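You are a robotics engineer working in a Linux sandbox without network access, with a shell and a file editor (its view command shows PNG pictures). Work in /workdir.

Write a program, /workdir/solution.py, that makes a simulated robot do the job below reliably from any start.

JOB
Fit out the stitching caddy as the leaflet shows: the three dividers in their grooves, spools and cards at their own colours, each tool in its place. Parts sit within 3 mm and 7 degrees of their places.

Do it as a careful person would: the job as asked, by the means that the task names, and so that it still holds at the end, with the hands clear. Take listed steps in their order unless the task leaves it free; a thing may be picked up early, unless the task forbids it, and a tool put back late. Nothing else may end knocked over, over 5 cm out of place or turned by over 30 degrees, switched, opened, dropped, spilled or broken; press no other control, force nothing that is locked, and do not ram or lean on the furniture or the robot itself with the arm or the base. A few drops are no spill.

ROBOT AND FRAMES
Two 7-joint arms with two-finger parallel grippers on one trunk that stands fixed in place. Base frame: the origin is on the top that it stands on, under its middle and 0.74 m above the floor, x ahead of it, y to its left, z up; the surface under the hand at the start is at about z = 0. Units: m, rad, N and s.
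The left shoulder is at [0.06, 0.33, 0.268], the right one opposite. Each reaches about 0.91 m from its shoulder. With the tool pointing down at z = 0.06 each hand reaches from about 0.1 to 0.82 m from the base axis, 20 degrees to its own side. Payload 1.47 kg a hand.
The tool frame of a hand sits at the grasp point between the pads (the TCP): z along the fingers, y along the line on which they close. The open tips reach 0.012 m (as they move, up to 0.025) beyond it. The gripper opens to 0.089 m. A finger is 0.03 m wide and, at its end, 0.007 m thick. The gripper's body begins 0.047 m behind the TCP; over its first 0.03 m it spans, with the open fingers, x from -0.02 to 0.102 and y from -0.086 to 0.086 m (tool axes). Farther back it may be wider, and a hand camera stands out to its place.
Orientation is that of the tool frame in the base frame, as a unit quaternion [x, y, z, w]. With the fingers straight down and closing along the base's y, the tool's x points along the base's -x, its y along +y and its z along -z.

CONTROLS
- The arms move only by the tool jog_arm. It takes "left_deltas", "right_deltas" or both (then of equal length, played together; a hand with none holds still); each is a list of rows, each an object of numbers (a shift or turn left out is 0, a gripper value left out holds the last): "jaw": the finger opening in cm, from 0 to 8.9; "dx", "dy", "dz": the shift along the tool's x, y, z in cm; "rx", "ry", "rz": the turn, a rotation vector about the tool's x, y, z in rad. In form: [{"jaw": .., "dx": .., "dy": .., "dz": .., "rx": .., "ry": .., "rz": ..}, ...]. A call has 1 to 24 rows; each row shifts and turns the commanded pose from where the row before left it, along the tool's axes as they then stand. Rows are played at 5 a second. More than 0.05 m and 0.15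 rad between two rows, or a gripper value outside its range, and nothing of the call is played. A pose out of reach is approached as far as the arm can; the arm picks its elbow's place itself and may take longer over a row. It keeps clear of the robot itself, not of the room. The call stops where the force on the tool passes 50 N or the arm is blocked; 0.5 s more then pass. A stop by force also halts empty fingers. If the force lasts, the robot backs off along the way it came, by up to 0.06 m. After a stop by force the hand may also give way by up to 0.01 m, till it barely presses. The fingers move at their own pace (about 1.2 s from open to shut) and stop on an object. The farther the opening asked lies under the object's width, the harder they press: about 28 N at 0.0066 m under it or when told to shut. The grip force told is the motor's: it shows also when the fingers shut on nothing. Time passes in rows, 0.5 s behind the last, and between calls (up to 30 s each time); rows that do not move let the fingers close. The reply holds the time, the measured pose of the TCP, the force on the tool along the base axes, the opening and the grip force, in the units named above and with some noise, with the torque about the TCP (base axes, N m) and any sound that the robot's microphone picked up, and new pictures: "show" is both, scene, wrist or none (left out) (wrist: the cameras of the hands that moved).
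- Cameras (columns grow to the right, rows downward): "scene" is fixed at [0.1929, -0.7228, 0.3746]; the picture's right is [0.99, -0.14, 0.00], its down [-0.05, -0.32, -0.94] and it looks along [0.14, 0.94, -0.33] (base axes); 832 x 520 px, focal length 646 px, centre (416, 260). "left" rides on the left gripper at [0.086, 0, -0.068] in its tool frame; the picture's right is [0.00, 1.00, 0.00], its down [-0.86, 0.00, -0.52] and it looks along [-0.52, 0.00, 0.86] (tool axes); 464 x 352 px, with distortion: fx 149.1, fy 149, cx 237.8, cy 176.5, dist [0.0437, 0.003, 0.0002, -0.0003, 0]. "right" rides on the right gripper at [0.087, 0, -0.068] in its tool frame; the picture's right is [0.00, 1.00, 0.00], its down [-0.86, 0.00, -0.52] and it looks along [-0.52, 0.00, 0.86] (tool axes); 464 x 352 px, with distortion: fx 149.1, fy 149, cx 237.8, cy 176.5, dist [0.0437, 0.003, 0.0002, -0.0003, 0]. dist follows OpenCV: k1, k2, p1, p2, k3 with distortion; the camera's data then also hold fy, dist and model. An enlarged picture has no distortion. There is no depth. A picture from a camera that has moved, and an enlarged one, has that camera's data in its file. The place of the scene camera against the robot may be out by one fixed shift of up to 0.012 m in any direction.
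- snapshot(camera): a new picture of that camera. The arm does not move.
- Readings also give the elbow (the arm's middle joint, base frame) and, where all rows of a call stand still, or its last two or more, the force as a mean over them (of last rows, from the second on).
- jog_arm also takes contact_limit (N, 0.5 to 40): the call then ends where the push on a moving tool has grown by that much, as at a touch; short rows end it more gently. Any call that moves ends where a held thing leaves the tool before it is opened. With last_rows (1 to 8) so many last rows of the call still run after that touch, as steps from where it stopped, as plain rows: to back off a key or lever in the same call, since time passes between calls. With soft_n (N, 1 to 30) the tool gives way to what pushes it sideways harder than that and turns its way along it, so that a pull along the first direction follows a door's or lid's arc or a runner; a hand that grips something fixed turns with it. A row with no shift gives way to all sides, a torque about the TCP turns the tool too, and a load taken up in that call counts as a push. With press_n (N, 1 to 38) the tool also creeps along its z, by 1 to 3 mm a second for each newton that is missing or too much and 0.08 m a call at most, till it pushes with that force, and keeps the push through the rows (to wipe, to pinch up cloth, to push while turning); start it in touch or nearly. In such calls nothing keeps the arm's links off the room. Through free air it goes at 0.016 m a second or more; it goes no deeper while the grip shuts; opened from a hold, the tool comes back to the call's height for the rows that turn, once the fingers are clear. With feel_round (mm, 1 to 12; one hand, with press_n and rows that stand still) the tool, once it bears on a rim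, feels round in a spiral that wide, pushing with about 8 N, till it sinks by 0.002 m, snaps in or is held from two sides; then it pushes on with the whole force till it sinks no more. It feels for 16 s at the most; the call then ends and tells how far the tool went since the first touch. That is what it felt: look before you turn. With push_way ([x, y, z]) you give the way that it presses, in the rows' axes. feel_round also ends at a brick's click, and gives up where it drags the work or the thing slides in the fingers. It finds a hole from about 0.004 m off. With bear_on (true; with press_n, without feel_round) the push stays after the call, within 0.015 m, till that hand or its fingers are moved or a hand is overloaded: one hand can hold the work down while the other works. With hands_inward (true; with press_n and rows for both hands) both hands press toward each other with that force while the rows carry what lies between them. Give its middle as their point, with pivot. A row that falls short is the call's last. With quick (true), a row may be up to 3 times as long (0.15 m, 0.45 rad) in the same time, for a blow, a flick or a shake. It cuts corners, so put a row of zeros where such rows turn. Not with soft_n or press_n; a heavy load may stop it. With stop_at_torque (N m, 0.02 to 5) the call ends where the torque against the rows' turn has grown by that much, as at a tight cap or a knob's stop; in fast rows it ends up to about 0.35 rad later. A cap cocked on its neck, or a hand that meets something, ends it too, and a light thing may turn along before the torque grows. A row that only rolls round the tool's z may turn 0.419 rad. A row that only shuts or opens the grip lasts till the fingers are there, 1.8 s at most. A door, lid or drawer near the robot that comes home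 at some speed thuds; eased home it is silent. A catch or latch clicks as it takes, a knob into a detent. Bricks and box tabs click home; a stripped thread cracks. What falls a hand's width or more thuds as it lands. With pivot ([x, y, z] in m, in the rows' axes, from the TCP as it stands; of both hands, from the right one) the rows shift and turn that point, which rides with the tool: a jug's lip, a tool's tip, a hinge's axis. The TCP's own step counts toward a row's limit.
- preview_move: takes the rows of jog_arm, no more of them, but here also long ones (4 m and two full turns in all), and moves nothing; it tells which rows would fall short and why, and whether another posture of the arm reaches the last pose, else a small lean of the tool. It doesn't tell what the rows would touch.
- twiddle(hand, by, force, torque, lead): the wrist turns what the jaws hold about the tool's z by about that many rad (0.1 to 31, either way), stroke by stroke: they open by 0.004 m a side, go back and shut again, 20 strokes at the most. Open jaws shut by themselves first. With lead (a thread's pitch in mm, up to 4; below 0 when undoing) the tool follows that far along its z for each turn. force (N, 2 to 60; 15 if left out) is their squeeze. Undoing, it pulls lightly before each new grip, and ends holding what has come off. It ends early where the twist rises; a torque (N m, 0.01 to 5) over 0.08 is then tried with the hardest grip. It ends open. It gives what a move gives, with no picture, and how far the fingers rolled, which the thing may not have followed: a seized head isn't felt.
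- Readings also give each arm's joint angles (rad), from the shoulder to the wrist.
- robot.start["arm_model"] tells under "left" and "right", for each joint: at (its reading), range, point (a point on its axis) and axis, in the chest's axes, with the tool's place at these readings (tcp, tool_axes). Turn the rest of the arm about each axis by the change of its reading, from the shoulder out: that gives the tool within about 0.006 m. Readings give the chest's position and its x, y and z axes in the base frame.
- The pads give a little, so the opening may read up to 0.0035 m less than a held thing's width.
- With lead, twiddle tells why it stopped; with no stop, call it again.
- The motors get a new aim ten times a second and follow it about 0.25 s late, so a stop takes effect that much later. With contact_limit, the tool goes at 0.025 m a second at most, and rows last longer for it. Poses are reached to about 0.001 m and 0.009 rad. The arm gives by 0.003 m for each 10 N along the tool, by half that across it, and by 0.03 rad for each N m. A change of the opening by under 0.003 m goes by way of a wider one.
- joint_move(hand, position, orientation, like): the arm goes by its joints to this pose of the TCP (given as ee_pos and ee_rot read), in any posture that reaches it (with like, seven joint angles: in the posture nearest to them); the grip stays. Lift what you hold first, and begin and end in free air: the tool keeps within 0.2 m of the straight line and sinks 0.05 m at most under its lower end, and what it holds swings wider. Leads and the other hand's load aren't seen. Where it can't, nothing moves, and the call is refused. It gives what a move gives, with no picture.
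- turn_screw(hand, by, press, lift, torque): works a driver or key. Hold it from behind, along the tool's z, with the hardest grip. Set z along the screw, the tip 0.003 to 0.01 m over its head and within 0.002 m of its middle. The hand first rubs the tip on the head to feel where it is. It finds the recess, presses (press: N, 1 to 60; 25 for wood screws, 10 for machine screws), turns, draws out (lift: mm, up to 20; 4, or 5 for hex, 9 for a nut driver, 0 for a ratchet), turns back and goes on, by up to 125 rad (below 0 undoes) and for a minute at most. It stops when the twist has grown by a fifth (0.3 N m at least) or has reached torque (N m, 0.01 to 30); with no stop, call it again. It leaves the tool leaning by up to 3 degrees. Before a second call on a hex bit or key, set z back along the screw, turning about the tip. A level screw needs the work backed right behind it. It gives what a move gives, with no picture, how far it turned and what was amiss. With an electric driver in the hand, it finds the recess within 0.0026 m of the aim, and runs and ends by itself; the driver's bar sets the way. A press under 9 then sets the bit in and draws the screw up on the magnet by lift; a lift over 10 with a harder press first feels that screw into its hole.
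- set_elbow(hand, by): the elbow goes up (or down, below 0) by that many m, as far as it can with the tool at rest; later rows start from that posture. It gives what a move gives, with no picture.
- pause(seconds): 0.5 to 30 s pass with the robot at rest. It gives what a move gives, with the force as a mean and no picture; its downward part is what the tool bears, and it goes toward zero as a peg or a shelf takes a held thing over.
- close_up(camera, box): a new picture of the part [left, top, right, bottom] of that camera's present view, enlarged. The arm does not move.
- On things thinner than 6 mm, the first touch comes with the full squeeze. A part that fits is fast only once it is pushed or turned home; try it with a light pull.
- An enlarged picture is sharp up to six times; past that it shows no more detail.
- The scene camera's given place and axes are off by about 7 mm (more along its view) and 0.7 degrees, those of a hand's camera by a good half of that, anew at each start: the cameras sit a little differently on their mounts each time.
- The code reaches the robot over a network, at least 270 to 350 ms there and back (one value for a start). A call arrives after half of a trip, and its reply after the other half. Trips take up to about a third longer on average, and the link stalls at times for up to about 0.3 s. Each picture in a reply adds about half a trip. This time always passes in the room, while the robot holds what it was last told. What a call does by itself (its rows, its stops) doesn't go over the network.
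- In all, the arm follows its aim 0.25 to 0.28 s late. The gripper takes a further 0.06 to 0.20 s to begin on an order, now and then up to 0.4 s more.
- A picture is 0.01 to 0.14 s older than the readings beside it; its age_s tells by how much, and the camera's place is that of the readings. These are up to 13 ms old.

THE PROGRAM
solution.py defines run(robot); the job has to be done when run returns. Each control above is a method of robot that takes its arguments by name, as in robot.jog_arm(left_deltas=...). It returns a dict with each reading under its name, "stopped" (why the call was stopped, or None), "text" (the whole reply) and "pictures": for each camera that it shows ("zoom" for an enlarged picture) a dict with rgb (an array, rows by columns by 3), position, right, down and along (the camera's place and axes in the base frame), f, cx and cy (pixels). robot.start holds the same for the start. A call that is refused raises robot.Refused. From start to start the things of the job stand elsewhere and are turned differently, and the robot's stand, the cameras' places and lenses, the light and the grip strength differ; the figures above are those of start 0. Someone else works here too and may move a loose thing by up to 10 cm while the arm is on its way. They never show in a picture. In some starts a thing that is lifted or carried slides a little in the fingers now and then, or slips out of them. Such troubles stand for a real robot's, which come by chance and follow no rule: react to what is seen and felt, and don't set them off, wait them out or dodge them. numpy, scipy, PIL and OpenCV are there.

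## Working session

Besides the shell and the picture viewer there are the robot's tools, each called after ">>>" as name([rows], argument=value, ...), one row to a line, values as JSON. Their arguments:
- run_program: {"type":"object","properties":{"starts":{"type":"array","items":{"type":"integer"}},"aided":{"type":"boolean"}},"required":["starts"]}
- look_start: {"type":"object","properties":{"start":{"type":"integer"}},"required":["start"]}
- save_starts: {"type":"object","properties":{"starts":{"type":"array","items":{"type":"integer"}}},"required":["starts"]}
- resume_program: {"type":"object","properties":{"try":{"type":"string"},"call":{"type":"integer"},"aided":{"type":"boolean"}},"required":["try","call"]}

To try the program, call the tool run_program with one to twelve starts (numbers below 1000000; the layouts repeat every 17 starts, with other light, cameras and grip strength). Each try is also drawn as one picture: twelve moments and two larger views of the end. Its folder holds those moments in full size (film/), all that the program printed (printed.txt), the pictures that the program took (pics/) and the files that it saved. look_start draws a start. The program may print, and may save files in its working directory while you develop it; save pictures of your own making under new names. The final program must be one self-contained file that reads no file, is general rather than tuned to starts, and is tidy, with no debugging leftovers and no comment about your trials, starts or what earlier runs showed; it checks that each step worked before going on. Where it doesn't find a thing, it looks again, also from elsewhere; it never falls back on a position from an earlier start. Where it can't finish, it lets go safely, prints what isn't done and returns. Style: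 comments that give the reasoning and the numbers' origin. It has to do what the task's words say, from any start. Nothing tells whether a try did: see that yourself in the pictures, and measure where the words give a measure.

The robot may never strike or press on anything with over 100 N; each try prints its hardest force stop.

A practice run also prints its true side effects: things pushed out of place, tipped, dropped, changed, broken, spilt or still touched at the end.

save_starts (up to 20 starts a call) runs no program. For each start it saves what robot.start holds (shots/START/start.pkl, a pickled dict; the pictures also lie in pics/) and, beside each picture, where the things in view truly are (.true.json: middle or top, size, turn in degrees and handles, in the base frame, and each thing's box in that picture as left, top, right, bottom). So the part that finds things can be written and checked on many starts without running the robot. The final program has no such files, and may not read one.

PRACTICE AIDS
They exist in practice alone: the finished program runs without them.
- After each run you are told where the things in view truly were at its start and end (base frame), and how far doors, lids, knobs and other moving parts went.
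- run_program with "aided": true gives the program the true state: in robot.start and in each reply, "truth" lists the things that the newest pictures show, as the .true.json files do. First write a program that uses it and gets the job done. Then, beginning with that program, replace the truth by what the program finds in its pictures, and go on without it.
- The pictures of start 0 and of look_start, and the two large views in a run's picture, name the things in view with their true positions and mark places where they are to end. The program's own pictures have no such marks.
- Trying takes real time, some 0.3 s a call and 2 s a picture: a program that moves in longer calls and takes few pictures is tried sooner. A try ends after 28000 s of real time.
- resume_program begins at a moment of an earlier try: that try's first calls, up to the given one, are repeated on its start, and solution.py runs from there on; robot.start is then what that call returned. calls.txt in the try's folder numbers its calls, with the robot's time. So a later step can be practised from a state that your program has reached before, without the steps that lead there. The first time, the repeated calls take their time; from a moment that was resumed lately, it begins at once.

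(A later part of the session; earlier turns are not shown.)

```bash
cd /workdir; cat src/10_geometry.py src/30_things.py; cat dev/hooks.py dev/lib.py
```

```text
import collections
import functools
import itertools
import math
import operator

import cv2
import numpy as np
from scipy.ndimage import maximum_filter, minimum_filter, white_tophat
from scipy.optimize import least_squares
from scipy.spatial import ConvexHull, cKDTree
from scipy.spatial.transform import Rotation

MM = 1e-3
UP = np.array([0.0, 0.0, 1.0])


# ---------------------------------------------------------------------------
# Poses are 4 x 4 matrices, in metres.
# ---------------------------------------------------------------------------

def pose(position=(0, 0, 0), axes=None):
    matrix = np.eye(4)
    matrix[:3, 3] = position
    if axes is not None:
        matrix[:3, :3] = axes
    return matrix


def turn(vector):
    return Rotation.from_rotvec(vector).as_matrix()


def upright(x, y, yaw=0.0, z=0.0):
    return pose((x, y, z), turn(UP * yaw))


def nudge(six):
    """The pose of a shift (first three numbers) and a rotation vector."""
    return pose(six[:3], turn(six[3:]))


def shifted(where, shift):
    return pose(shift) @ where


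def tilt_of(matrix):
    """How far a pose's z is from straight up."""
    return math.acos(np.clip(matrix[2, 2], -1, 1))


def inverse(matrix):
    return pose(-matrix[:3, :3].T @ matrix[:3, 3], matrix[:3, :3].T)


def carry(matrix, points):
    return np.asarray(points) @ matrix[:3, :3].T + matrix[:3, 3]


def rotation_of(matrix):
    return Rotation.from_matrix(matrix[:3, :3]).as_rotvec()


def yaw_of(matrix):
    return math.atan2(matrix[1, 0], matrix[0, 0])


def unit(vector):
    vector = np.asarray(vector, float)
    return vector / (np.linalg.norm(vector, axis=-1, keepdims=True) + 1e-12)


def batches(items, size):
    return [items[k:k + size] for k in range(0, len(items), size)]


def wrap(angle):
    return (angle + math.pi) % (2 * math.pi) - math.pi


# ---------------------------------------------------------------------------
# The kit, in mm, as measured in enlarged pictures. Each part has its origin in
# the middle of its foot and z up; a flat part lies in its x-z plane. The caddy
# has x along its length, from the spools to the cards.
# ---------------------------------------------------------------------------

FLOOR = 8.0           # top of the caddy's felt
RIM = 35.8            # top of its walls
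ROW = 36.0            # the two rows of places lie this far to either side
GROOVE = 38.0         # the short dividers stand this far from the middle
PEGS = {"blue": (-59, -ROW), "green": (-95, -ROW), "yellow": (-59, ROW), "red": (-95, ROW)}
SLOTS = {"teal": (95, -ROW), "orange": (59, -ROW), "purple": (95, ROW), "pink": (59, ROW)}
RING, CUP, POST = (0, -ROW), (-17, ROW), (18, ROW)
SIDES = (-1, 1)


def caddy_shape():
    shape = Shape()
    long, wide, long_in, wide_in = 119.65, 74.65, 113.2, 68.2
    shape.box((-long_in, long_in), (-wide_in, wide_in), (0, FLOOR), "felt", edges=False)
    for s in SIDES:
        shape.box((-long, long), (s * wide_in, s * wide), (0, RIM), "walnut", edges=False)
        shape.box((s * long_in, s * long), (-wide, wide), (0, RIM), "walnut", edges=False)
        for x, y, z, out in ((long, wide, RIM, s), (long_in, wide_in, RIM, -s), (long_in, wide_in, FLOOR, -s)):
            shape.line((-x, s * y, z), (x, s * y, z), UP, (0, out, 0))
            shape.line((s * x, -y, z), (s * x, y, z), UP, (out, 0, 0))
        for k in SIDES:
            shape.box((s * long_in, s * (long_in - 4)), (k * 3.5, k * 7.45), (FLOOR, RIM), "walnut")
            for x in (-GROOVE, GROOVE):
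                shape.box((x + k * 3.5, x + k * 7.45), (s * wide_in, s * (wide_in - 4)), (FLOOR, RIM), "walnut")
    for colour, (x, y) in PEGS.items():
        shape.lathe(x, y, [(11.9, FLOOR, colour), (11.9, FLOOR + 0.2, colour)])
        shape.lathe(x, y, [(3.1, FLOOR, colour), (3.1, 30.25, colour), (2.15, 32, colour)])
    for colour, (x, y) in SLOTS.items():
        top = 16.6
        for s in SIDES:
            shape.box((x + s * 1.6, x + s * 5.85), (y - 21.9, y + 21.9), (FLOOR, top), colour, edges=False)
            shape.box((x - 5.85, x + 5.85), (y + s * 17.8, y + s * 21.9), (FLOOR, top), colour, edges=False)
            for dx, dy, z, out in ((5.85, 21.9, FLOOR, s), (5.85, 21.9, top, s), (1.6, 17.8, top, -s)):
                shape.line((x + s * dx, y - dy, z), (x + s * dx, y + dy, z), UP, (out, 0, 0))
                shape.line((x - dx, y + s * dy, z), (x + dx, y + s * dy, z), UP, (0, out, 0))
    shape.lathe(*RING, [(23.25, FLOOR, "oak"), (23.25, 15.2, "oak")], bore=19.7)
    shape.lathe(*CUP, [(13.3, FLOOR, "oak"), (13.3, 21.2, "oak")], bore=9.55)
    shape.lathe(*POST, [(r, z, "oak") for r, z in ((9.4, FLOOR), (9.4, 28), (6.1, 28), (6.1, 38.2), (5, 40.2))])
    return shape


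def spool_shape(colour):
    return Shape().lathe(0, 0, [(14, 0, "beech"), (14.9, 0.9, "beech"), (14.9, 3, "beech"), (13.5, 4.9, "beech"),
                                (13.5, 34.9, colour), (14.9, 36.8, "beech"), (14.9, 38.9, "beech"),
                                (14, 39.8, "oak")], bore=4.1)


def pincushion_shape():
    return Shape().lathe(0, 0, [(17.5, 0, "oak"), (18.9, 1.4, "oak"), (18.9, 28, "oak"), (17.85, 29.4, "oak"),
                                (19.2, 35.6, "velvet"), (15.7, 43.5, "velvet"), (13.2, 45.8, "velvet"),
                                (3, 48, "velvet")])


def needle_case_shape():
    return Shape().lathe(0, 0, [(8.0, 0, "enamel"), (8.87, 1.5, "enamel"), (8.87, 46, "enamel"), (8.87, 49, "brass"),
                                (8.87, 62, "enamel"), (6.9, 65, "enamel"), (2, 67, "enamel")])


def thimble_shape():
    return Shape().lathe(0, 0, [(r, z, "steel") for r, z in ((9.7, 0), (9.7, 1.8), (8.95, 2.5), (7.63, 19), (5.7, 21.6))])


def mirrored(half):
    """A whole outline from its right half, which runs from the foot to the top."""
    return half + [(-x, z) for x, z in reversed(half)]


def card_shape(colour):
    floss = [(7.6, -3.8), (12.9, -2.6), (13.8, -0.8), (13.8, 0.8), (12.9, 2.6), (7.6, 3.8)]
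    shape = Shape().bundle(mirrored(floss), 12.9, 33.1, colour)
    for tab in ([(15.5, 0), (17, 1.5), (17, 11.1), (13, 12.1)], [(13, 34), (17, 35), (17, 44.5), (15.5, 46)]):
        shape.slab(mirrored(tab), 2.1, "white").outline(mirrored(tab), 2.1)
    return shape


def short_divider_shape():
    shape = Shape().outline([(-67.3, 0), (67.3, 0), (67.3, 28), (5.35, 28), (3.6, 26.25), (3.6, 13.7),
                             (-3.6, 13.7), (-3.6, 26.25), (-5.35, 28), (-67.3, 28)], 5.9)
    for xs, zs in (((-67.3, 67.3), (0, 13.7)), ((-67.3, -3.6), (13.7, 28)), ((3.6, 67.3), (13.7, 28))):
        shape.box(xs, (-2.95, 2.95), zs, "oak", edges=False)
    return shape


def handle_divider_shape():
    shape = Shape()
    shape.outline(mirrored([(34.5, 0), (34.5, 14.4), (41.5, 14.4), (41.5, 0), (112.4, 0), (112.4, 28), (62, 28),
                            (43, 69), (40.7, 72.8), (34.6, 75.5)]), 5.9)
    shape.outline(mirrored([(23, 61.4), (28, 56.9), (28, 48.4), (23, 43.9)]), 5.9)
    for half in ([(34.5, 0), (34.5, 14.4)], [(112.4, 14.4), (112.4, 28)], [(62, 28), (54.6, 43.9)],
                 [(46.5, 61.4), (40.7, 72.8), (34.6, 75.5)]):
        shape.slab(mirrored(half), 5.9, "oak")
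    for s in SIDES:
        shape.slab([(s * 28, 43.9), (s * 54.6, 43.9), (s * 46.5, 61.4), (s * 28, 61.4)], 5.9, "oak")
        shape.box((s * 41.5, s * 112.4), (-2.95, 2.95), (0, 14.4), "oak", edges=False)
    return shape


def rack_shape(length, width, height, colour):
    return Shape().box((-length / 2, length / 2), (-width / 2, width / 2), (0, height), colour)


class Thing(Body):
    """key is the colour to look for; after a turn by period about its z it looks the same (0: round)."""

    def __init__(self, name, shape, key, period):
        super().__init__(shape)
        self.name, self.key, self.period = name, key, period
        self.lost = True      # then its pose, if it has one, is only where it was last seen
        self.placed = None, None

    @property
    def middle(self):
        return carry(self.pose, self.shape.middle)

    @property
    def cloud(self):
        if self.placed[0] is not self.pose:
            self.placed = self.pose, carry(self.pose, self.shape.cloud)
        return self.placed[1]

    def tipped(self, angle):
        return pose(axes=turn([angle, 0, 0] if self.period else [0, angle, 0]))


class Part(Thing):
    """place: x, y, z and turn of its seat in the caddy. entry: height of the rim that its foot
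    meets first, and play: how far it may be off there along its x and y. The pads take it at the
    height hold, where it is width wide."""

    def __init__(self, name, shape, key, period, place, entry, play, hold, width):
        super().__init__(name, shape, key, period)
        x, y, z, yaw = place
        self.seat = upright(x * MM, y * MM, yaw, z * MM)
        self.entry, self.hold, self.width = (entry - z) * MM, hold * MM, width * MM
        self.play = np.array(play) * MM
        self.reversible = name.endswith(("spool", "card"))    # both its ends are alike
        self.seated = False
        self.home = None      # where it stood at the start
        # How far it may be off in a slot or on a peg.
        self.snug = MM * np.array([1, 1, 1, 2 / shape.size, 2 / shape.size, (period > 0) / shape.size])

    @property
    def alike(self):
        """The turns that leave it as it is."""
        count = 2 if self.period else 24
        turns = [upright(0, 0, 2 * math.pi * k / count) for k in range(count)]
        upended = pose(2 * self.shape.middle, turn([0, math.pi, 0]))
        return turns + [spin @ upended for spin in turns if self.reversible]


def parts_in_order():
    """The leaflet's steps: short dividers, spools, cards, tools, and the handle divider last."""
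    flat, across = math.pi, math.pi / 2
    parts = [Part("short divider", short_divider_shape(), "oak", flat,
                  (s * GROOVE, 0, FLOOR, across), RIM, (0.9, 0.55), 22, 5.9) for s in SIDES]
    # The pads stay above the caddy's walls on a spool, and above the floss on a card.
    parts += [Part(f"{colour} spool", spool_shape(colour), colour, 0,
                   (*xy, FLOOR, 0), 32, (1.1, 1.1), 37, 29.8) for colour, xy in PEGS.items()]
    parts += [Part(f"{colour} card", card_shape(colour), colour, flat,
                   (*xy, FLOOR, across), 16.6, (1.5, 0.55), 44, 2.1) for colour, xy in SLOTS.items()]
    return parts + [
        Part("thimble", thimble_shape(), "steel", 0, (*POST, 28, 0), 40.2, (1.5, 1.5), 13, 17.6),
        Part("needle case", needle_case_shape(), "enamel", 0, (*CUP, FLOOR, 0), 21.2, (0.8, 0.8), 54, 17.7),
        Part("pincushion", pincushion_shape(), "velvet", 0, (*RING, FLOOR, 0), 15.2, (0.8, 0.8), 28, 38),
        Part("handle divider", handle_divider_shape(), "oak", flat, (0, 0, FLOOR, 0), RIM, (0.8, 0.55), 64, 5.9)]


# ======================= development hooks (not part of the program) =======================
import pickle as _pk, time as _time, traceback as _tb, os as _os, builtins as _bi
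_LOG=open('log.txt','w'); _REC=[]; _N=[0]; _T0=_time.process_time(); _TRUTH={}
_CFG=dict(budget=1400,drop=None,only=None)
def _cpu(): return round(_time.process_time()-_T0)
def _log(*a): _LOG.write(f'[{len(_REC)}] '+' '.join(str(x) for x in a)+'\n'); _LOG.flush()
def print(*a,**k): _log('PRINT',*a); _bi.print(*a,**k)
def _r(x,n=1,k=1000): return np.round(np.asarray(x,float)*k,n).tolist()
def _p(P): return f'{_r(P[:3,3])} rot {_r(np.degrees(rotation_of(P)),1,1)}'
class _Budget(BaseException): pass
def _kind(thing): return {'spool':'spool','card':'card'}.get(thing.name.split()[-1],thing.name)
def _true(thing,at=None):
    at=thing.middle if at is None else at
    ts=[t for t in _TRUTH.get('now',[]) if _kind(thing) in t['name'] and 'centre' in t]
    if not ts: return ''
    t=min(ts,key=lambda t:np.linalg.norm(t['centre']-at)); return f"TRUE off {_r(t['centre']-at)} tilt {t['tilt']} yaw {t['yaw']}"
class _Rec:
    def __init__(s,robot): s._r=robot; s.start=robot.start; s.Refused=robot.Refused
    def __getattr__(s,name):
        def call(**kw):
            if len(_REC)>_CFG['budget']: raise _Budget()
            try: r=getattr(s._r,name)(**kw)
            except s.Refused as e: _REC.append((name,kw,('refused',str(e)))); _log(name,'REFUSED',str(e)[:200]); raise
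            c={k:v for k,v in r.items() if k not in('pictures','arm_model')}
            c['pictures']={k:{**p,'rgb':cv2.imencode('.png',np.asarray(p['rgb']))[1]} for k,p in (r.get('pictures') or {}).items()}
            _REC.append((name,kw,c))
            if name=='close_up' and r.get('truth'): _TRUTH['now']=r['truth']
            if name in('jog_arm','joint_move'):
                h=kw.get('hand') or ('left' if 'left_deltas' in kw else 'right')
                _log(name[:3],h[0],len(kw.get(h+'_deltas',[])),{k:v for k,v in kw.items() if k in('contact_limit','press_n','soft_n','feel_round')} or '','t',r['clock'],_r(r[h+'_ee_pos']),'F',r[h+'_wrist_force'],'o',_r(r[h+'_opening']),r[h+'_gripper_force'],'q7',r[h+'_joint angles'][6],('STOP '+r['stopped'][:(40 if 'as much as was asked' in r['stopped'] else 300)]) if r['stopped'] else '',('SOUND '+str(r['sound'])) if r.get('sound') else '')
                if r['stopped'] and 'as much as was asked' not in r['stopped']: _log('   TEXT',[l for l in r['text'].split('\n') if not l.startswith(('left','right','chest','clock'))])
            elif name=='preview_move' and 'fall short' in r['text']: _log('preview',r['text'][:230].replace('\n',' '))
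            return r
        return call
def _overlay(v,bodies,others,text):
    im=cv2.resize(v.rgb,None,fx=1.5,fy=1.5,interpolation=cv2.INTER_CUBIC)
    for b in bodies:
        P,_,sh=b.shape.all_edges(carry(inverse(b.pose),v.pose[:3,3])); P=carry(b.pose,P[sh]); px,ins=v.project(P)
        k=np.flatnonzero(ins); k=k[~v.hidden(P[k],{*bodies,*others})]
        for u in px[k]: cv2.circle(im,tuple(np.round(((u+0.5)*1.5-0.5)*8).astype(int)),7,(0,255,255),-1,cv2.LINE_AA,3)
    cv2.putText(im,text,(4,16),0,0.55,(255,0,0),2); return im
_FITS=[]; _SEARCHES=[]; _STATES=[]; _JOB=[]; _AIR=[]
_vinit=View.__init__
def _vi(s,*a,**k): _vinit(s,*a,**k); s.idx=len(_REC)-1
View.__init__=_vi
def _vd(v): return dict(idx=v.idx,cam=v.camera.pose.copy(),table=getattr(v.camera,'table',None),tool=v.fingers.pose,opening=float(np.abs(v.fingers.shape.corners[:8,1]).min()*2000))
def _state(sc): return dict(n=len(_REC),things=[(t.name,None if t.pose is None else t.pose.copy(),t.lost,getattr(t,'seated',None)) for t in [sc.caddy,sc.divider_rack,sc.card_rack,*sc.parts]],home=[p.home for p in sc.parts],cams={k:(h.camera.pose.copy(),getattr(h.camera,'table',None),h.trim) for k,h in sc.hands.items()},air=_AIR[0] if _AIR else None)
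def _keep(views,thing,name,q,P,doubt,others):
    _N[0]+=1
    _FITS.append(dict(n=_N[0],name=name,q=q,start=P,pose=thing.pose.copy(),doubt=doubt,views=[_vd(v) for v in views],others=[(getattr(o,'name',''),o.pose.copy()) for o in others]))
    _os.makedirs('ov',exist_ok=True); cv2.imwrite(f'ov/{_N[0]:03d}.jpg',_overlay(views[-1],[thing],others,f'{_N[0]} {name} {q:.2f}')[:,:,::-1])
_lock=lock_on
def lock_on(views,thing,doubt,others=(),tries=4,**kw):
    P=thing.pose.copy(); q=_lock(views,thing,doubt,others,tries,**kw)
    if tries>1 and views:
        name=getattr(thing,'name','trial'); _keep(views,thing,name,q,P,doubt,others)
        _log(f'  fit#{_N[0]}',name,f'q={q:.2f}',f'col={colour_score(views,thing.shape,thing.pose[None],0.05)[0]:.2f}','moved',_p(inverse(P)@thing.pose),_true(thing) if name!='trial' else '')
    return q
_met=edges_met
def edges_met(views,thing,others): q=_met(views,thing,others); _log('  met',f'{q:.2f}'); return q
def _wrap(cls,name,after=None,before=None):
    f=getattr(cls,name)
    def g(self,*a,**k):
        if before: before(self,*a,**k)
        r=f(self,*a,**k)
        if after: after(self,r,*a,**k)
        return r
    setattr(cls,name,g)
def _found(sc,r,part,views,*a,**k):
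    _log('  search',part.name,len(views),[(round(float(m),2),round(q,2),_r(carry(p,part.shape.middle),0),round(math.degrees(tilt_of(p)))) for m,q,p in r[:4]],'cpu',_cpu(),_true(part,carry(r[0].pose,part.shape.middle)) if r else '')
    _SEARCHES.append(dict(n=len(_REC),name=part.name,index=sc.parts.index(part),views=[_vd(v) for v in views],found=[tuple(f) for f in r],state=_state(sc)))
    if r and views and len(views)<6: _keep(views,Body(part.shape,r[0].pose),'found '+part.name,r[0].share,r[0].pose,None,sc.known(part)); _log(f'  fit#{_N[0]} found q={r[0].share:.2f}')
_wrap(Scene,'findings',_found)
_wrap(Scene,'calibrate',lambda s,r,h,*a:_log('CAL',h.side,r,_p(h.camera.pose),'caddy',_p(s.caddy.pose)))
_wrap(Scene,'locate',lambda s,r,t,*a:_log('LOC',t.name,r,_p(t.pose) if t.pose is not None else '','cpu',_cpu()))
_wrap(Scene,'map_free_air',lambda s,r,*a:_AIR.append(np.packbits(s.free_air)))
def _plan(s,r,p):
    r,f=r
    if not r: return _log('PLAN',p.name,'none','0','push','cpu',_cpu())
    k=r.start@r.grip.tool
    _log('PLAN',p.name,r.hand.side,round(r.cost,2),f.__name__,'pick',_r(k[:3,3],0),_r(r.hand.polar(k),2,1),'place',_r(r.place[:3,3],0),_r(r.hand.polar(r.place),2,1),'z',_r(k[:3,2],2,1),_r(r.place[:3,2],2,1),'gap',r.grip.gap,'w',_r(r.grip.width),'gc',round(r.grip.cost,1),'cpu',_cpu())
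_wrap(Job,'choose',_plan,before=lambda s,p,*a:_STATES.append((p.name,_state(s.scene))))
_wrap(Job,'pushes',lambda s,r,p:_log('PUSHES',len(r),[(h.side,o,_r(a[:3,3],0),_r(b[:3,3],0)) for h,o,a,b in r[:2]],'cpu',_cpu()))
_wrap(Job,'fit_in',before=lambda s,p:_log('=====',p.name,'cpu',_cpu()))
_wrap(Job,'inspect',before=lambda s:_log('=====','inspect','cpu',_cpu()))
_wrap(Job,'__init__',lambda s,r,*a:_JOB.append(s))
_wrap(Scene,'sits',lambda s,r,p,*a:_log('SITS',p.name,r,_r(np.linalg.norm(p.middle-carry(s.seat(p),p.shape.middle))),round(math.degrees(tilt_of(p.pose)),1)))
_wrap(Job,'sight',lambda s,r,h,*a:_log('  miss',_r(s.miss(h),2),'in hand',_p(h.in_hand@pose(axes=DOWN))))
_wrap(Job,'line_up',lambda s,r,h,*a:_log('  lined',_r(s.miss(h),2)))
# letting go on the way, to practise finding and taking up what has fallen
_DROPPED=set(); _carry_over=Job.carry_over
def _co(self,hand,place):
    part=hand.part; cfg=_CFG['drop']
    if not cfg or id(part) in _DROPPED: return _carry_over(self,hand,place)
    _DROPPED.add(id(part)); rng=np.random.default_rng(int(abs(self.scene.caddy.pose[0,3])*1e6)+len(_DROPPED))
    if rng.random()>cfg: return _carry_over(self,hand,place)
    move=hand.move
    def cut(*poses,touch=None,**k):
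        if touch or len(poses)<2: return move(*poses,touch=touch,**k)
        hand.move=move; steps=hand.steps(poses,0.02,0.09); n=max(1,int(len(steps)*rng.uniform(0.1,1.0)))
        while n>20: hand.jog(steps[:18]); steps=steps[18:]; n-=18
        steps=steps[:n+2]; rows=hand.rows(steps); rs=rows[f'{hand.side}_deltas']
        rs[max(0,n-2)]['jaw']=hand.grip.width*100+0.6
        _log('DROP',part.name); hand.part=None; hand.note(hand.robot.jog_arm(**rows),steps[-1]); hand.part=None; part.pose=hand.tool@hand.in_hand; part.lost=True
        raise Setback('let go for practice')
    hand.move=cut
    try: return _carry_over(self,hand,place)
    finally: hand.__dict__.pop('move',None)
Job.carry_over=_co
_RESUME=[]; _stock=Scene.take_stock
def _take(sc):
    if not _RESUME: return _stock(sc)
    name,st,_=_RESUME[0]
    for t,(n,p,lost,seated) in zip([sc.caddy,sc.divider_rack,sc.card_rack,*sc.parts],st['things']): t.pose,t.lost,t.seated=p,lost or (n==name and not seated and _CFG.get('refind',True)),seated
    for side,h in sc.hands.items(): h.camera.pose,h.camera.table,h.trim=st['cams'][side]
    sc.free_air=np.unpackbits(st['air']).reshape(sc.free_air.shape)>0; _AIR.append(st['air'])
    for t,p in zip(sc.parts,st['home']): t.home=p
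Scene.take_stock=_take
_fit_in=Job.fit_in
def _fi(job,part):
    if _CFG['only'] and not any(w in part.name for w in _CFG['only']): return
    r=_fit_in(job,part)
    if _CFG.get('count'):
        _CFG['count']-=1
        if not _CFG['count']: raise _Budget()
    return r
Job.fit_in=_fi
_run=run
def run(robot):
    r=_Rec(robot)
    if _RESUME:
        r.start={**r.pause(seconds=0.5),'pictures':{k:{**p,'rgb':np.zeros(p['shape'],np.uint8)} for k,p in _RESUME[0][2].items()}}
    try: _run(r)
    except _Budget: _log('BUDGET'); _bi.print('budget')
    except Exception: _log(_tb.format_exc()); _bi.print(_tb.format_exc()[-900:])
    finally:
        st={k:v for k,v in r.start.items()}
        _pk.dump((st,_REC),open('rec.pkl','wb')); _pk.dump((_FITS,_STATES),open('fits.pkl','wb')); _pk.dump(_SEARCHES,open('searches.pkl','wb'))
        import resource as _rs; _log('END cpu',_cpu(),'MB',_rs.getrusage(_rs.RUSAGE_SELF).ru_maxrss//1000)
import pickle,glob,json,sys,re,time,os
for f in sorted(glob.glob('/workdir/src/*.py')): exec(compile(open(f).read(),f,'exec'))
from mont import mont
def draw(v,bodies,others=(),scale=2,col=(0,255,255),im=None):
    if im is None: im=cv2.resize(v.rgb,None,fx=scale,fy=scale,interpolation=cv2.INTER_CUBIC)
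    for b in bodies:
        P,_,sh=b.shape.all_edges(carry(inverse(b.pose),v.pose[:3,3])); P=carry(b.pose,P[sh]); px,ins=v.project(P)
        k=np.flatnonzero(ins); k=k[~v.hidden(P[k],{*bodies,*others})]
        for u in px[k]: cv2.circle(im,tuple(np.round(((u+0.5)*scale-0.5)*8).astype(int)),6,col,-1,cv2.LINE_AA,3)
    return im
class Run:
    """Recorded run: views and states."""
    def __init__(s,name):
        s.start,s.rec=pickle.load(open(f'/workdir/runs/{name}/rec.pkl','rb')); s.fits,s.states=pickle.load(open(f'/workdir/runs/{name}/fits.pkl','rb')); s.name=name
    def view(s,d,cam=None):
        p=s.rec[d['idx']][2]['pictures']['zoom']; p={**p,'rgb':cv2.imdecode(p['rgb'],1)}
        if cam is None: cam=Body(where=d['cam']); cam.table=d['table']
        v=View(p,cam); v.fingers=Body(gripper_shape(round(d['opening']),False),d['tool']); v.idx=d['idx']; return v
    def view_at(s,i,state=-1):
        side=s.rec[i][1]['camera']; cp,tb,_=s.states[state][1]['cams'][side]
        r=next(s.rec[k][2] for k in range(i,-1,-1) if isinstance(s.rec[k][2],dict) and side+'_opening' in s.rec[k][2])
        v=s.view(dict(idx=i,cam=cp,table=tb,opening=r[side+'_opening']*1000,tool=np.eye(4))); v.fingers.pose=v.told@inverse(CAMERA_SEAT); return v
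    def job(s,k=0,st=None):
        class R: start=s.start; Refused=ValueError
        job=Job(R()); sc=job.scene; st=st or s.states[k][1]
        for t,(n,p,lost,seated) in zip([sc.caddy,sc.divider_rack,sc.card_rack,*sc.parts],st['things']): t.pose,t.lost=p,lost; t.seated=seated
        for side,h in sc.hands.items(): h.camera.pose,h.camera.table,h.trim=st['cams'][side]
        if st.get('air') is not None: sc.free_air=np.unpackbits(st['air']).reshape(sc.free_air.shape)>0
        elif st.get('views'):
            vs=[s.view(d,sc.hands[s.rec[d['idx']][1]['camera']].camera) for d in st['views']]
            s0=s.states[0][1]; keep=[(t,t.pose,t.lost) for t in sc.parts]
            for t,(n,p,lost,_) in zip(sc.parts,s0['things'][3:]): t.pose,t.lost=p,lost
            sc.map_free_air(vs)
            for t,p,l in keep: t.pose,t.lost=p,l
        for t,p in zip(sc.parts,st.get('home') or [x[1] for x in s.states[0][1]['things'][3:]]): t.home=p
        return job
```

```bash
cd /workdir; cat src/20_shape.py src/40_views.py
```

```text
# ---------------------------------------------------------------------------
# Shapes. One description of a thing serves for its edges in a picture, for
# what it hides, and for keeping the hand clear of it.
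# ---------------------------------------------------------------------------

class Shape:
    """A union of prisms and turned bodies. Sizes are given in mm."""

    EDGE_STEP = 2.0       # mm between the points that are tried on an edge
    MAX_FACES = 14        # a twelve-sided drum with its two lids

    def __init__(self):
        self.planes = np.zeros((0, self.MAX_FACES, 4))   # convex pieces
        self.colours = []                                # one name a piece
        self.balls = np.zeros((0, 4))                    # and a ball round it
        self.hulls = []                                  # and its corners
        self.edge_rows = np.zeros((0, 13))   # point, tangent, two normals, always shown
        self.cones = []

    def piece(self, corners, colour):
        corners = np.asarray(corners, float) * MM
        faces = ConvexHull(corners).equations
        faces = faces[np.unique(faces.round(5) + 0.0, axis=0, return_index=True)[1]]
        padded = np.resize(faces, (self.MAX_FACES, 4))
        self.planes = np.concatenate([self.planes, padded[None]])
        self.colours.append(colour)
        middle = (corners.min(0) + corners.max(0)) / 2
        self.balls = np.vstack([self.balls, [*middle, np.linalg.norm(corners - middle, axis=1).max()]])
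        self.hulls.append(corners)
        return self

    def add_edge(self, points, tangents, normal_a, normal_b, marked):
        columns = [np.asarray(points) * MM, tangents, normal_a, normal_b]
        rows = np.hstack([np.broadcast_to(c, (len(points), 3)) for c in columns]
                         + [np.full((len(points), 1), float(marked))])
        self.edge_rows = np.vstack([self.edge_rows, rows])

    def line(self, a, b, normal_a, normal_b, marked=True):
        a, b = np.array(a, float), np.array(b, float)
        # A short edge, as at a board's end, may be all that tells one direction: it gets more points.
        length = np.linalg.norm(b - a)
        count = round(max(length / self.EDGE_STEP, min(length * 1.2, 7)) + 0.013)
        share = (np.arange(count)[:, None] + 0.5) / count
        self.add_edge(a + share * (b - a), unit(b - a), normal_a, normal_b, marked)

    def box(self, xs, ys, zs, colour, edges=True):
        spans = [sorted(xs), sorted(ys), sorted(zs)]
        self.piece(list(itertools.product(*spans)), colour)
        if edges:
            axes = np.eye(3)
            for along in range(3):
                u, v = (along + 1) % 3, (along + 2) % 3
                for i, j in itertools.product((0, 1), repeat=2):
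                    foot = axes[u] * spans[u][i] + axes[v] * spans[v][j]
                    self.line(foot + axes[along] * spans[along][0], foot + axes[along] * spans[along][1],
                              axes[u] * (2 * i - 1), axes[v] * (2 * j - 1))
        return self

    def outline(self, corners, thickness):
        """The edges of a board in the x-z plane, with its wood on the left of the way round."""
        sides = list(zip(corners, corners[1:] + corners[:1]))
        normals = [unit([b[1] - a[1], 0, a[0] - b[0]]) for a, b in sides]
        half = thickness / 2
        for k, (a, b) in enumerate(sides):
            for sign in (-1, 1):
                self.line((a[0], sign * half, a[1]), (b[0], sign * half, b[1]), normals[k], (0, sign, 0))
            if normals[k] @ normals[k - 1] < 0.8:
                self.line((a[0], -half, a[1]), (a[0], half, a[1]), normals[k], normals[k - 1])
        return self

    def slab(self, corners, thickness, colour):
        """A convex piece of such a board."""
        return self.piece([(x, s * thickness / 2, z) for x, z in corners for s in (-1, 1)], colour)

    def bundle(self, corners, low, high, colour):
        """A soft upright body with this section (anticlockwise): only its contour shows."""
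        self.piece([(x, y, z) for x, y in corners for z in (low, high)], colour)
        sides = list(zip(corners, corners[1:] + corners[:1]))
        normals = [unit([b[1] - a[1], a[0] - b[0], 0]) for a, b in sides]
        for k, (a, b) in enumerate(sides):
            self.line((*a, low), (*a, high), normals[k], normals[k - 1], marked=False)
            self.line((*a, low), (*b, low), normals[k], -UP, marked=False)
            self.line((*a, high), (*b, high), normals[k], UP, marked=False)
        return self

    def lathe(self, x, y, profile, bore=0.0):
        """A turned body: (radius, height, colour of the stretch below) from the foot up."""
        centre = np.array([x, y, 0.0])

        def circle(radius, height, angles):
            return centre + np.stack([radius * np.cos(angles), radius * np.sin(angles),
                                      np.full(len(angles), float(height))], 1)

        twelve = np.arange(13) * math.pi / 6
        for (r0, z0, _), (r1, z1, colour) in zip(profile, profile[1:]):
            if z1 > z0 and bore:
                for k in range(12):
                    self.piece(np.vstack([circle(r, z, twelve[k:k + 2]) for r, z in
                                          ((r0, z0), (r1, z1), (bore * 1.04, z0), (bore * 1.04, z1))]), colour)
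            elif z1 > z0:
                self.piece(np.vstack([circle(r0, z0, twelve[:12]), circle(r1, z1, twelve[:12])]), colour)
        foot, head = profile[0], profile[-1]
        path = [(bore, foot[1], foot[2])] + list(profile) + [(bore, head[1], head[2])]
        if bore:
            path.append((bore, foot[1], head[2]))
        normals = [unit([b[1] - a[1], a[0] - b[0]]) for a, b in zip(path, path[1:])]
        for k in range(1, len(path) - 1):
            radius, height, colour = path[k]
            count = max(12, round(2 * math.pi * radius / self.EDGE_STEP + 0.013))
            angles = np.arange(count) * 2 * math.pi / count
            outward = np.stack([np.cos(angles), np.sin(angles), np.zeros(count)], 1)
            below, above = (outward * n[0] + UP * n[1] for n in normals[k - 1:k + 1])
            marked = normals[k - 1] @ normals[k] < 0.65 or colour != path[k + 1][2]
            self.add_edge(circle(radius, height, angles), np.cross(UP, outward), below, above, marked)
        self.cones += [(centre * MM, a[0] * MM, a[1] * MM, b[0] * MM, b[1] * MM)
                       for a, b in zip(profile, profile[1:]) if b[1] - a[1] > 1.0]
        return self

    def all_edges(self, eye):
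        """Edge points, their tangents, and which of them face an eye (all in the shape's frame)."""
        rows = self.edge_rows
        sight = unit(eye - rows[:, :3])
        a, b = (sight * rows[:, 6:9]).sum(1), (sight * rows[:, 9:12]).sum(1)
        shown = np.where(rows[:, 12] > 0, np.maximum(a, b) > 0, a * b < 0)
        points, tangents, shown = [rows[:, :3]], [rows[:, 3:6]], [shown]
        for centre, r0, z0, r1, z1 in self.cones:
            # The sight grazes a cone where its normal stands square to the sight.
            offset = eye - centre
            cosine = (r0 + (offset[2] - z0) * (r1 - r0) / (z1 - z0)) / (math.hypot(*offset[:2]) + 1e-9)
            count = max(1, round((z1 - z0) / MM / self.EDGE_STEP * 1.5 + 0.013))
            share = (np.arange(count)[:, None] + 0.5) / count
            for sign in (-1, 1):
                angle = math.atan2(offset[1], offset[0]) + sign * math.acos(np.clip(cosine, -1, 1))
                outward = np.array([math.cos(angle), math.sin(angle), 0])
                low, high = centre + outward * r0 + UP * z0, centre + outward * r1 + UP * z1
                points.append(low + share * (high - low))
                tangents.append(np.tile(unit(high - low), (count, 1)))
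                shown.append(np.full(count, abs(cosine) < 0.95))
        return np.vstack(points), np.vstack(tangents), np.concatenate(shown)

    def entry(self, eye, points):
        """Where the sight from an eye to each point first enters the shape (1 is at the
        point, infinity is never), and through which piece."""
        sights = (points - eye).astype(np.float32)
        # Only a sight that meets the ball round a piece can meet the piece.
        to_balls = (self.balls[:, :3] - eye).astype(np.float32)
        nearest = unit(sights).astype(np.float32) @ to_balls.T
        rays, pieces = np.nonzero((to_balls ** 2).sum(1) - nearest ** 2 < self.balls[:, 3] ** 2)
        heights = (self.planes[..., :3] @ eye + self.planes[..., 3])[pieces]
        rates = np.einsum("nfk,nk->nf", self.planes[pieces, :, :3], sights[rays])
        cross = -heights / np.where(np.abs(rates) < 1e-9, 1e-9, rates)
        enter = np.where(rates <= -1e-9, cross, 0).max(1)
        met = enter < np.where(rates > -1e-9, cross, np.inf).min(1)
        table = np.full(nearest.shape, np.inf, np.float32)
        table[rays[met], pieces[met]] = enter[met]
        return table.min(1), table.argmin(1)

    def distance(self, points):
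        """How far points are outside the shape; near a corner it tells a little too little."""
        planes = self.planes.astype(np.float32)
        heights = planes[..., :3].reshape(-1, 3) @ points.T.astype(np.float32) + planes[..., 3].reshape(-1, 1)
        return heights.reshape(len(planes), self.MAX_FACES, -1).max(1).min(0)

    def surface(self):
        """Points all over the outside, their normals and their colours, found by casting rays."""
        chance = np.random.default_rng(0)
        low, high = self.corners.min(0), self.corners.max(0)
        points, pieces = [], []
        for eye in unit(chance.normal(size=(60, 3))):
            aims = chance.uniform(low, high, (150, 3))
            share, piece = self.entry(eye, aims)
            met = np.isfinite(share)
            points.append(eye + (aims[met] - eye) * share[met, None])
            pieces.append(piece[met])
        points, pieces = np.vstack(points), np.concatenate(pieces)
        planes = self.planes[pieces]
        face = (np.einsum("nfk,nk->nf", planes[..., :3], points) + planes[..., 3]).argmax(1)
        order = chance.permutation(len(points))
        return points[order], planes[order, face[order], :3], np.array(self.colours)[pieces[order]]

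    def swatches(self):
        """For each colour: a few points that bear it, with their normals, and as many points
        4 mm outside, with the ways out to them. A small mark gets more than its share."""
        points, normals, colours = self.surface
        names, counts = np.unique(colours, return_counts=True)
        shares = np.sqrt(counts) / np.sqrt(counts).sum()
        around = np.random.default_rng(0).uniform(points.min(0) - 0.015, points.max(0) + 0.015, (4000, 3))
        gap, nearest = cKDTree(points).query(around)
        ways = unit(around - points[nearest])
        halo = points[nearest] + ways * 0.004
        hull = ConvexHull(self.corners).equations
        outside = (gap > 0.008) & ((halo @ hull[:, :3].T + hull[:, 3]).max(1) > 0.001)
        result = {}
        for name, share in zip(names, shares):
            count = round(share * (90 + 20 * len(names)))
            on = np.flatnonzero(colours == name)[:count]
            off = np.flatnonzero((colours[nearest] == name) & outside)[:count]
            result[name] = [rows.astype(np.float32) for rows in (points[on], normals[on], halo[off], ways[off])]
        return result

    def cloud(self):
        """Points on the edges and faces, to keep the hand clear of."""
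        return np.vstack([self.edge_rows[:, :3], self.surface[0][:400]])

    def corners(self):
        return np.vstack(self.hulls)

    def middle(self):
        return (self.corners.min(0) + self.corners.max(0)) / 2

    def size(self):
        return np.ptp(self.corners, axis=0).max()


class Body:
    """Something with a pose that pictures can tell: a thing, or a camera on its mount."""

    def __init__(self, shape=None, where=None):
        self.shape = shape
        self.pose = where


# ---------------------------------------------------------------------------
# Pictures, and fitting the edges of a shape to them.
# ---------------------------------------------------------------------------

# The tones of the colours (see View.tone), less that of the table in the same camera.
COLOURS = {
    "table": (0, 0, 0), "felt": (0.17, -0.20, -0.11), "walnut": (0.38, -0.29, -0.91),
    "oak": (0.33, -0.42, -0.30), "beech": (0.31, -0.36, -0.13), "birch": (0.22, -0.28, 0.03),
    "pine": (0.34, -0.46, -0.16), "red": (0.95, -0.05, -1.0), "yellow": (0.29, -0.85, -0.50),
    "green": (-0.17, -0.48, -0.95), "blue": (-0.14, 0.29, -0.90), "teal": (-0.48, -0.10, -0.82),
    "orange": (0.70, -0.66, -0.65), "purple": (0.38, 0.33, -0.75), "pink": (0.64, 0.09, -0.40),
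    "velvet": (0.88, -0.05, -0.59), "enamel": (-0.42, 0.0, -0.82), "brass": (0.2, -0.5, -0.5),
    "steel": (0.105, -0.068, -0.1), "white": (0.14, -0.11, -0.03),
}


class View:
    """An enlarged picture (these have no distortion), with the fingers as they stood in it."""

    # Brightness and two colour differences: an edge may show in any of them.
    CHANNELS = np.array([[0.33, 0.34, 0.33], [1, -1, 0], [0.5, 0.5, -1]], np.float32)

    def __init__(self, picture, camera, fingers=None):
        left, _, right = np.linalg.svd(np.stack([picture[k] for k in ("right", "down", "along")], 1))
        self.told = pose(picture["position"], left @ right)
        self.camera = camera
        self.fingers = fingers
        self.focal = picture["f"]
        self.centre = np.array([picture["cx"], picture["cy"]]) - 0.5   # told from the pixel's corner
        self.rgb = np.asarray(picture["rgb"])
        self.size = np.array(self.rgb.shape[1::-1])
        self.maps = {}

    @property
    def pose(self):
        return self.told @ self.camera.pose

    def channels(self):
        return cv2.GaussianBlur(self.rgb.astype(np.float32), (0, 0), 0.7) @ self.CHANNELS.T

    def tone(self):
        """log(red / green), log(blue / green) and log(brightness); the 8 calms the grain in the dark."""
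        logs = np.log(cv2.GaussianBlur(self.rgb.astype(np.float32), (0, 0), 1.0) + 8)
        return logs @ np.array([[1, -1, 0], [0, -1, 1], [1 / 3] * 3], np.float32).T

    def depth(self):
        """How far the sight through each pixel is free: not at all where the hand's own fingers are."""
        mask = np.ones(self.rgb.shape[:2], np.float32)
        for corners in self.fingers.shape.hulls:
            pixels = self.project(carry(self.fingers.pose, corners))[0]
            cv2.fillConvexPoly(mask, cv2.convexHull(pixels.round().astype(np.int32)), 0)
        return 10 * cv2.erode(mask, np.ones((5, 5), np.uint8))

    def explained(self):
        """From 0 to 1: how far a pixel shows nothing new."""
        return self.likeness("table")

    def likeness(self, colour):
        """From 0 to 1: how like that colour each pixel is."""
        red, blue, light = cv2.split(self.tone - self.camera.table)
        mean_red, mean_blue, mean_light = COLOURS[colour]
        strength, hue = math.hypot(mean_red, mean_blue), math.atan2(mean_blue, mean_red)
        # Shade and sheen change how strong a colour looks by a quarter, but hardly its hue.
        along = (red * math.cos(hue) + blue * math.sin(hue) - strength) / (0.018 + 0.22 * strength)
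        across = (blue * math.cos(hue) - red * math.sin(hue)) / (0.018 + 0.06 * strength)
        off = along ** 2 + across ** 2 + ((light - mean_light) / 0.4) ** 2
        return 1 / (1 + (off / 4) ** 2)

    def evidence(self, colour):
        """From 0 to 255: how far each pixel shows something new of that colour."""
        if colour not in self.maps:
            self.maps[colour] = (255 * self.likeness(colour) * (1 - self.explained)).astype(np.uint8)
        return self.maps[colour]

    def expect(self, things):
        """Allow for known things: for what they hide, and for their colours, which parts share."""
        rows, columns = np.mgrid[1:self.size[1]:3, 1:self.size[0]:3]
        rays, eye = self.rays(np.column_stack([columns.ravel(), rows.ravel()])), self.pose[:3, 3]
        depth, colours = np.full(len(rays), 10, np.float32), np.full(len(rays), "table", object)
        for thing in things:
            into = inverse(thing.pose)
            near = np.flatnonzero(np.linalg.norm(np.cross(unit(rays), thing.middle - eye), axis=1) < 0.7 * thing.shape.size)
            share, piece = thing.shape.entry(carry(into, eye), carry(into, eye + rays[near]))
            met = share < depth[near]
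            depth[near[met]], colours[near[met]] = share[met], np.array(thing.shape.colours)[piece[met]]

        def spread(values):
            coarse = cv2.dilate(values.reshape(rows.shape).astype(np.float32), np.ones((3, 3), np.uint8))
            return cv2.resize(coarse, tuple(self.size), interpolation=cv2.INTER_NEAREST)

        self.depth, self.maps = np.minimum(self.depth, spread(depth) + 0.003), {}
        for colour in set(colours):
            self.explained = np.maximum(self.explained, self.likeness(colour) * spread(colours == colour))

    def sample(self, to_camera, points, colour):
        """For points of a body in each of these poses: the evidence of a colour there, and which are in sight."""
        lens = np.array([[self.focal, 0, self.centre[0], 0], [0, self.focal, self.centre[1], 0], [0, 0, 1, 0]])
        rows = (lens @ to_camera).astype(np.float32).swapaxes(0, 1)
        u, v, depth = rows @ np.vstack([points.T, np.ones(len(points))]).astype(np.float32)
        at = u / np.maximum(depth, 0.01), v / np.maximum(depth, 0.01)
        seen = (depth > 0.01) & (depth < cv2.remap(self.depth, *at, cv2.INTER_NEAREST))
        return cv2.remap(self.evidence(colour), *at, cv2.INTER_NEAREST) * np.float32(1 / 255), seen

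    def rays(self, pixels):
        return np.column_stack([(pixels - self.centre) / self.focal, np.ones(len(pixels))]) @ self.pose[:3, :3].T

    def pixels(self, local):
        """The pixels of points in the camera's frame, and which of them are in the picture."""
        depth = np.maximum(local[..., 2:], 0.01)
        pixels = local[..., :2] / depth * self.focal + self.centre
        within = (pixels > 3) & (pixels < self.size - 4)
        return pixels, (local[..., 2] > 0.01) & within[..., 0] & within[..., 1]

    def project(self, points):
        return self.pixels(carry(inverse(self.pose), points))

    def hidden(self, points, bodies):
        """Which points lie behind the fingers or behind one of these bodies."""
        eye = self.pose[:3, 3]
        short_of_point = 1 - 0.6 * MM / np.linalg.norm(points - eye, axis=1)
        result = np.zeros(len(points), bool)
        for body in list(bodies) + ([self.fingers] if self.fingers else []):
            into = inverse(body.pose)
            result |= body.shape.entry(carry(into, eye), carry(into, points))[0] < short_of_point
        return result

    def in_shade(self, points):
        """Which points lie between nearly shut pads, where it is too dark to see an edge."""
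        _, half_gap, tip = np.abs(self.fingers.shape.corners[3])
        x, y, z = carry(inverse(self.fingers.pose), points).T
        return (half_gap < 0.004) & (np.abs(x + 0.002) < 0.016) & (np.abs(y) < 0.006) & (z < tip + 0.003)

    def nearest_edges(self, pixels, normals, reach):
        """How far along each normal the best edge lies, in pixels, and its strength."""
        steps = np.arange(-reach - 1.5, reach + 1.51, 0.5)
        along = normals[:, ::-1] * (-1, 1)
        profile = 0
        for offset in (-1.5, 0, 1.5):
            at = (pixels[:, None] + normals[:, None] * steps[:, None] + along[:, None] * offset).astype(np.float32)
            profile = profile + cv2.remap(self.channels, at[..., 0], at[..., 1], cv2.INTER_LINEAR,
                                          borderMode=cv2.BORDER_REPLICATE) / 3
        slope = np.linalg.norm(profile[:, 2:] - profile[:, :-2], axis=2)
        before, middle, after, steps = slope[:, :-2], slope[:, 1:-1], slope[:, 2:], steps[2:-2]
        merit = np.where((middle >= after) & (middle > before), middle * np.exp(-0.72 * (steps / reach) ** 2), 0)
        best = merit.argmax(1)
        a, b, c = (m[np.arange(len(best)), best] for m in (before, middle, after))
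        return steps[best] + 0.25 * (a - c) / np.minimum(a - 2 * b + c, -1e-6), b * (merit.max(1) > 0)


def edge_terms(view, body, others, reach):
    """For each edge point in sight: the miss in pixels, a weight, and how the miss changes
    with the poses of the body and of the camera."""
    to_camera = inverse(view.pose) @ body.pose
    points, tangents, shown = body.shape.all_edges(inverse(to_camera)[:3, 3])
    local = carry(to_camera, points)
    pixels, inside = view.pixels(local)
    keep = np.flatnonzero(shown & inside)
    placed = carry(body.pose, points[keep])
    keep = keep[~view.hidden(placed, {body, *others}) & ~view.in_shade(placed)]
    if not len(keep):
        return np.zeros(0), np.zeros(0), np.zeros((0, 6)), np.zeros((0, 6))
    points, local, pixels = points[keep], local[keep], pixels[keep]
    along = unit(view.pixels(local + tangents[keep] @ to_camera[:3, :3].T * 1e-4)[0] - pixels)
    normals = along[:, ::-1] * (-1, 1)
    miss, strength = view.nearest_edges(pixels, normals, max(1.5, reach * view.focal / np.median(local[:, 2])))
    depth = local[:, 2:]
    rate = np.hstack([normals, -(normals * local[:, :2]).sum(1, keepdims=True) / depth]) * view.focal / depth
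    own = rate @ to_camera[:3, :3]
    # Grain alone makes slopes of up to some 4 grey levels a pixel; 20 is a plain edge.
    weight = np.where(strength > 4, np.minimum(strength / 20, 1), 0)
    return miss, weight, np.hstack([own, np.cross(points, own)]), -np.hstack([rate, np.cross(local, rate)])


def fit(views, bodies, doubts, reaches, others=()):
    """Move bodies and cameras till the edges of the bodies lie on those in the pictures.

    doubts gives, for all that may move, how far it may be off: three shifts and three
    turns in its own axes. reaches (mm) tell how far to look for an edge, round by round.
    Returns the share of the edge points in sight that have met their edge, each counted by
    how much of the pose hangs on it."""
    if not views:
        return 0.0
    movers = list(doubts)
    stiffness = 1 / np.maximum(np.concatenate([doubts[m] for m in movers]), 1e-7) ** 2
    total = np.zeros(len(stiffness))
    for reach in reaches:
        misses, weights, rates, scales = [], [], [], []
        for view, body in itertools.product(views, bodies):
            miss, weight, by_body, by_camera = edge_terms(view, body, [*bodies, *others], reach * MM)
            misses.append(miss)
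            weights.append(weight)
            scales.append(np.linalg.norm(by_body[:, :3], axis=1))
            rates.append(np.hstack([by_body * (m is body) + by_camera * (m is view.camera) for m in movers]))
        miss, weight, rate = np.concatenate(misses), np.concatenate(weights), np.vstack(rates)
        if np.count_nonzero(weight) < 8:
            return 0.0
        step = np.zeros(len(total))
        for _ in range(10):
            left = miss - rate @ step
            # While the reach is long, a point that is far from its edge still has a say.
            spread = max(0.3, 1.5 * np.median(np.abs(left[weight > 0])), 1.2 * (reach - reaches[-1]))
            # Neighbouring points err alike, so each counts as if it were good to 3 spreads.
            trust = weight / (1 + (left / spread) ** 2) / (3 * spread) ** 2
            step = np.linalg.solve((rate.T * trust) @ rate + np.diag(stiffness),
                                   (rate.T * trust) @ miss - stiffness * total)
        total += step
        for mover, six in zip(movers, step.reshape(-1, 6)):
            mover.pose = mover.pose @ nudge(six)
    met = (weight > 0) & (np.abs(miss - rate @ step) < np.maximum(1.2, 0.25 * MM * np.concatenate(scales)))
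    leverage = (rate * np.linalg.solve(rate.T @ rate + np.diag(stiffness), rate.T).T).sum(1)
    return float(np.average(met, weights=leverage + leverage.mean() / 2))
```

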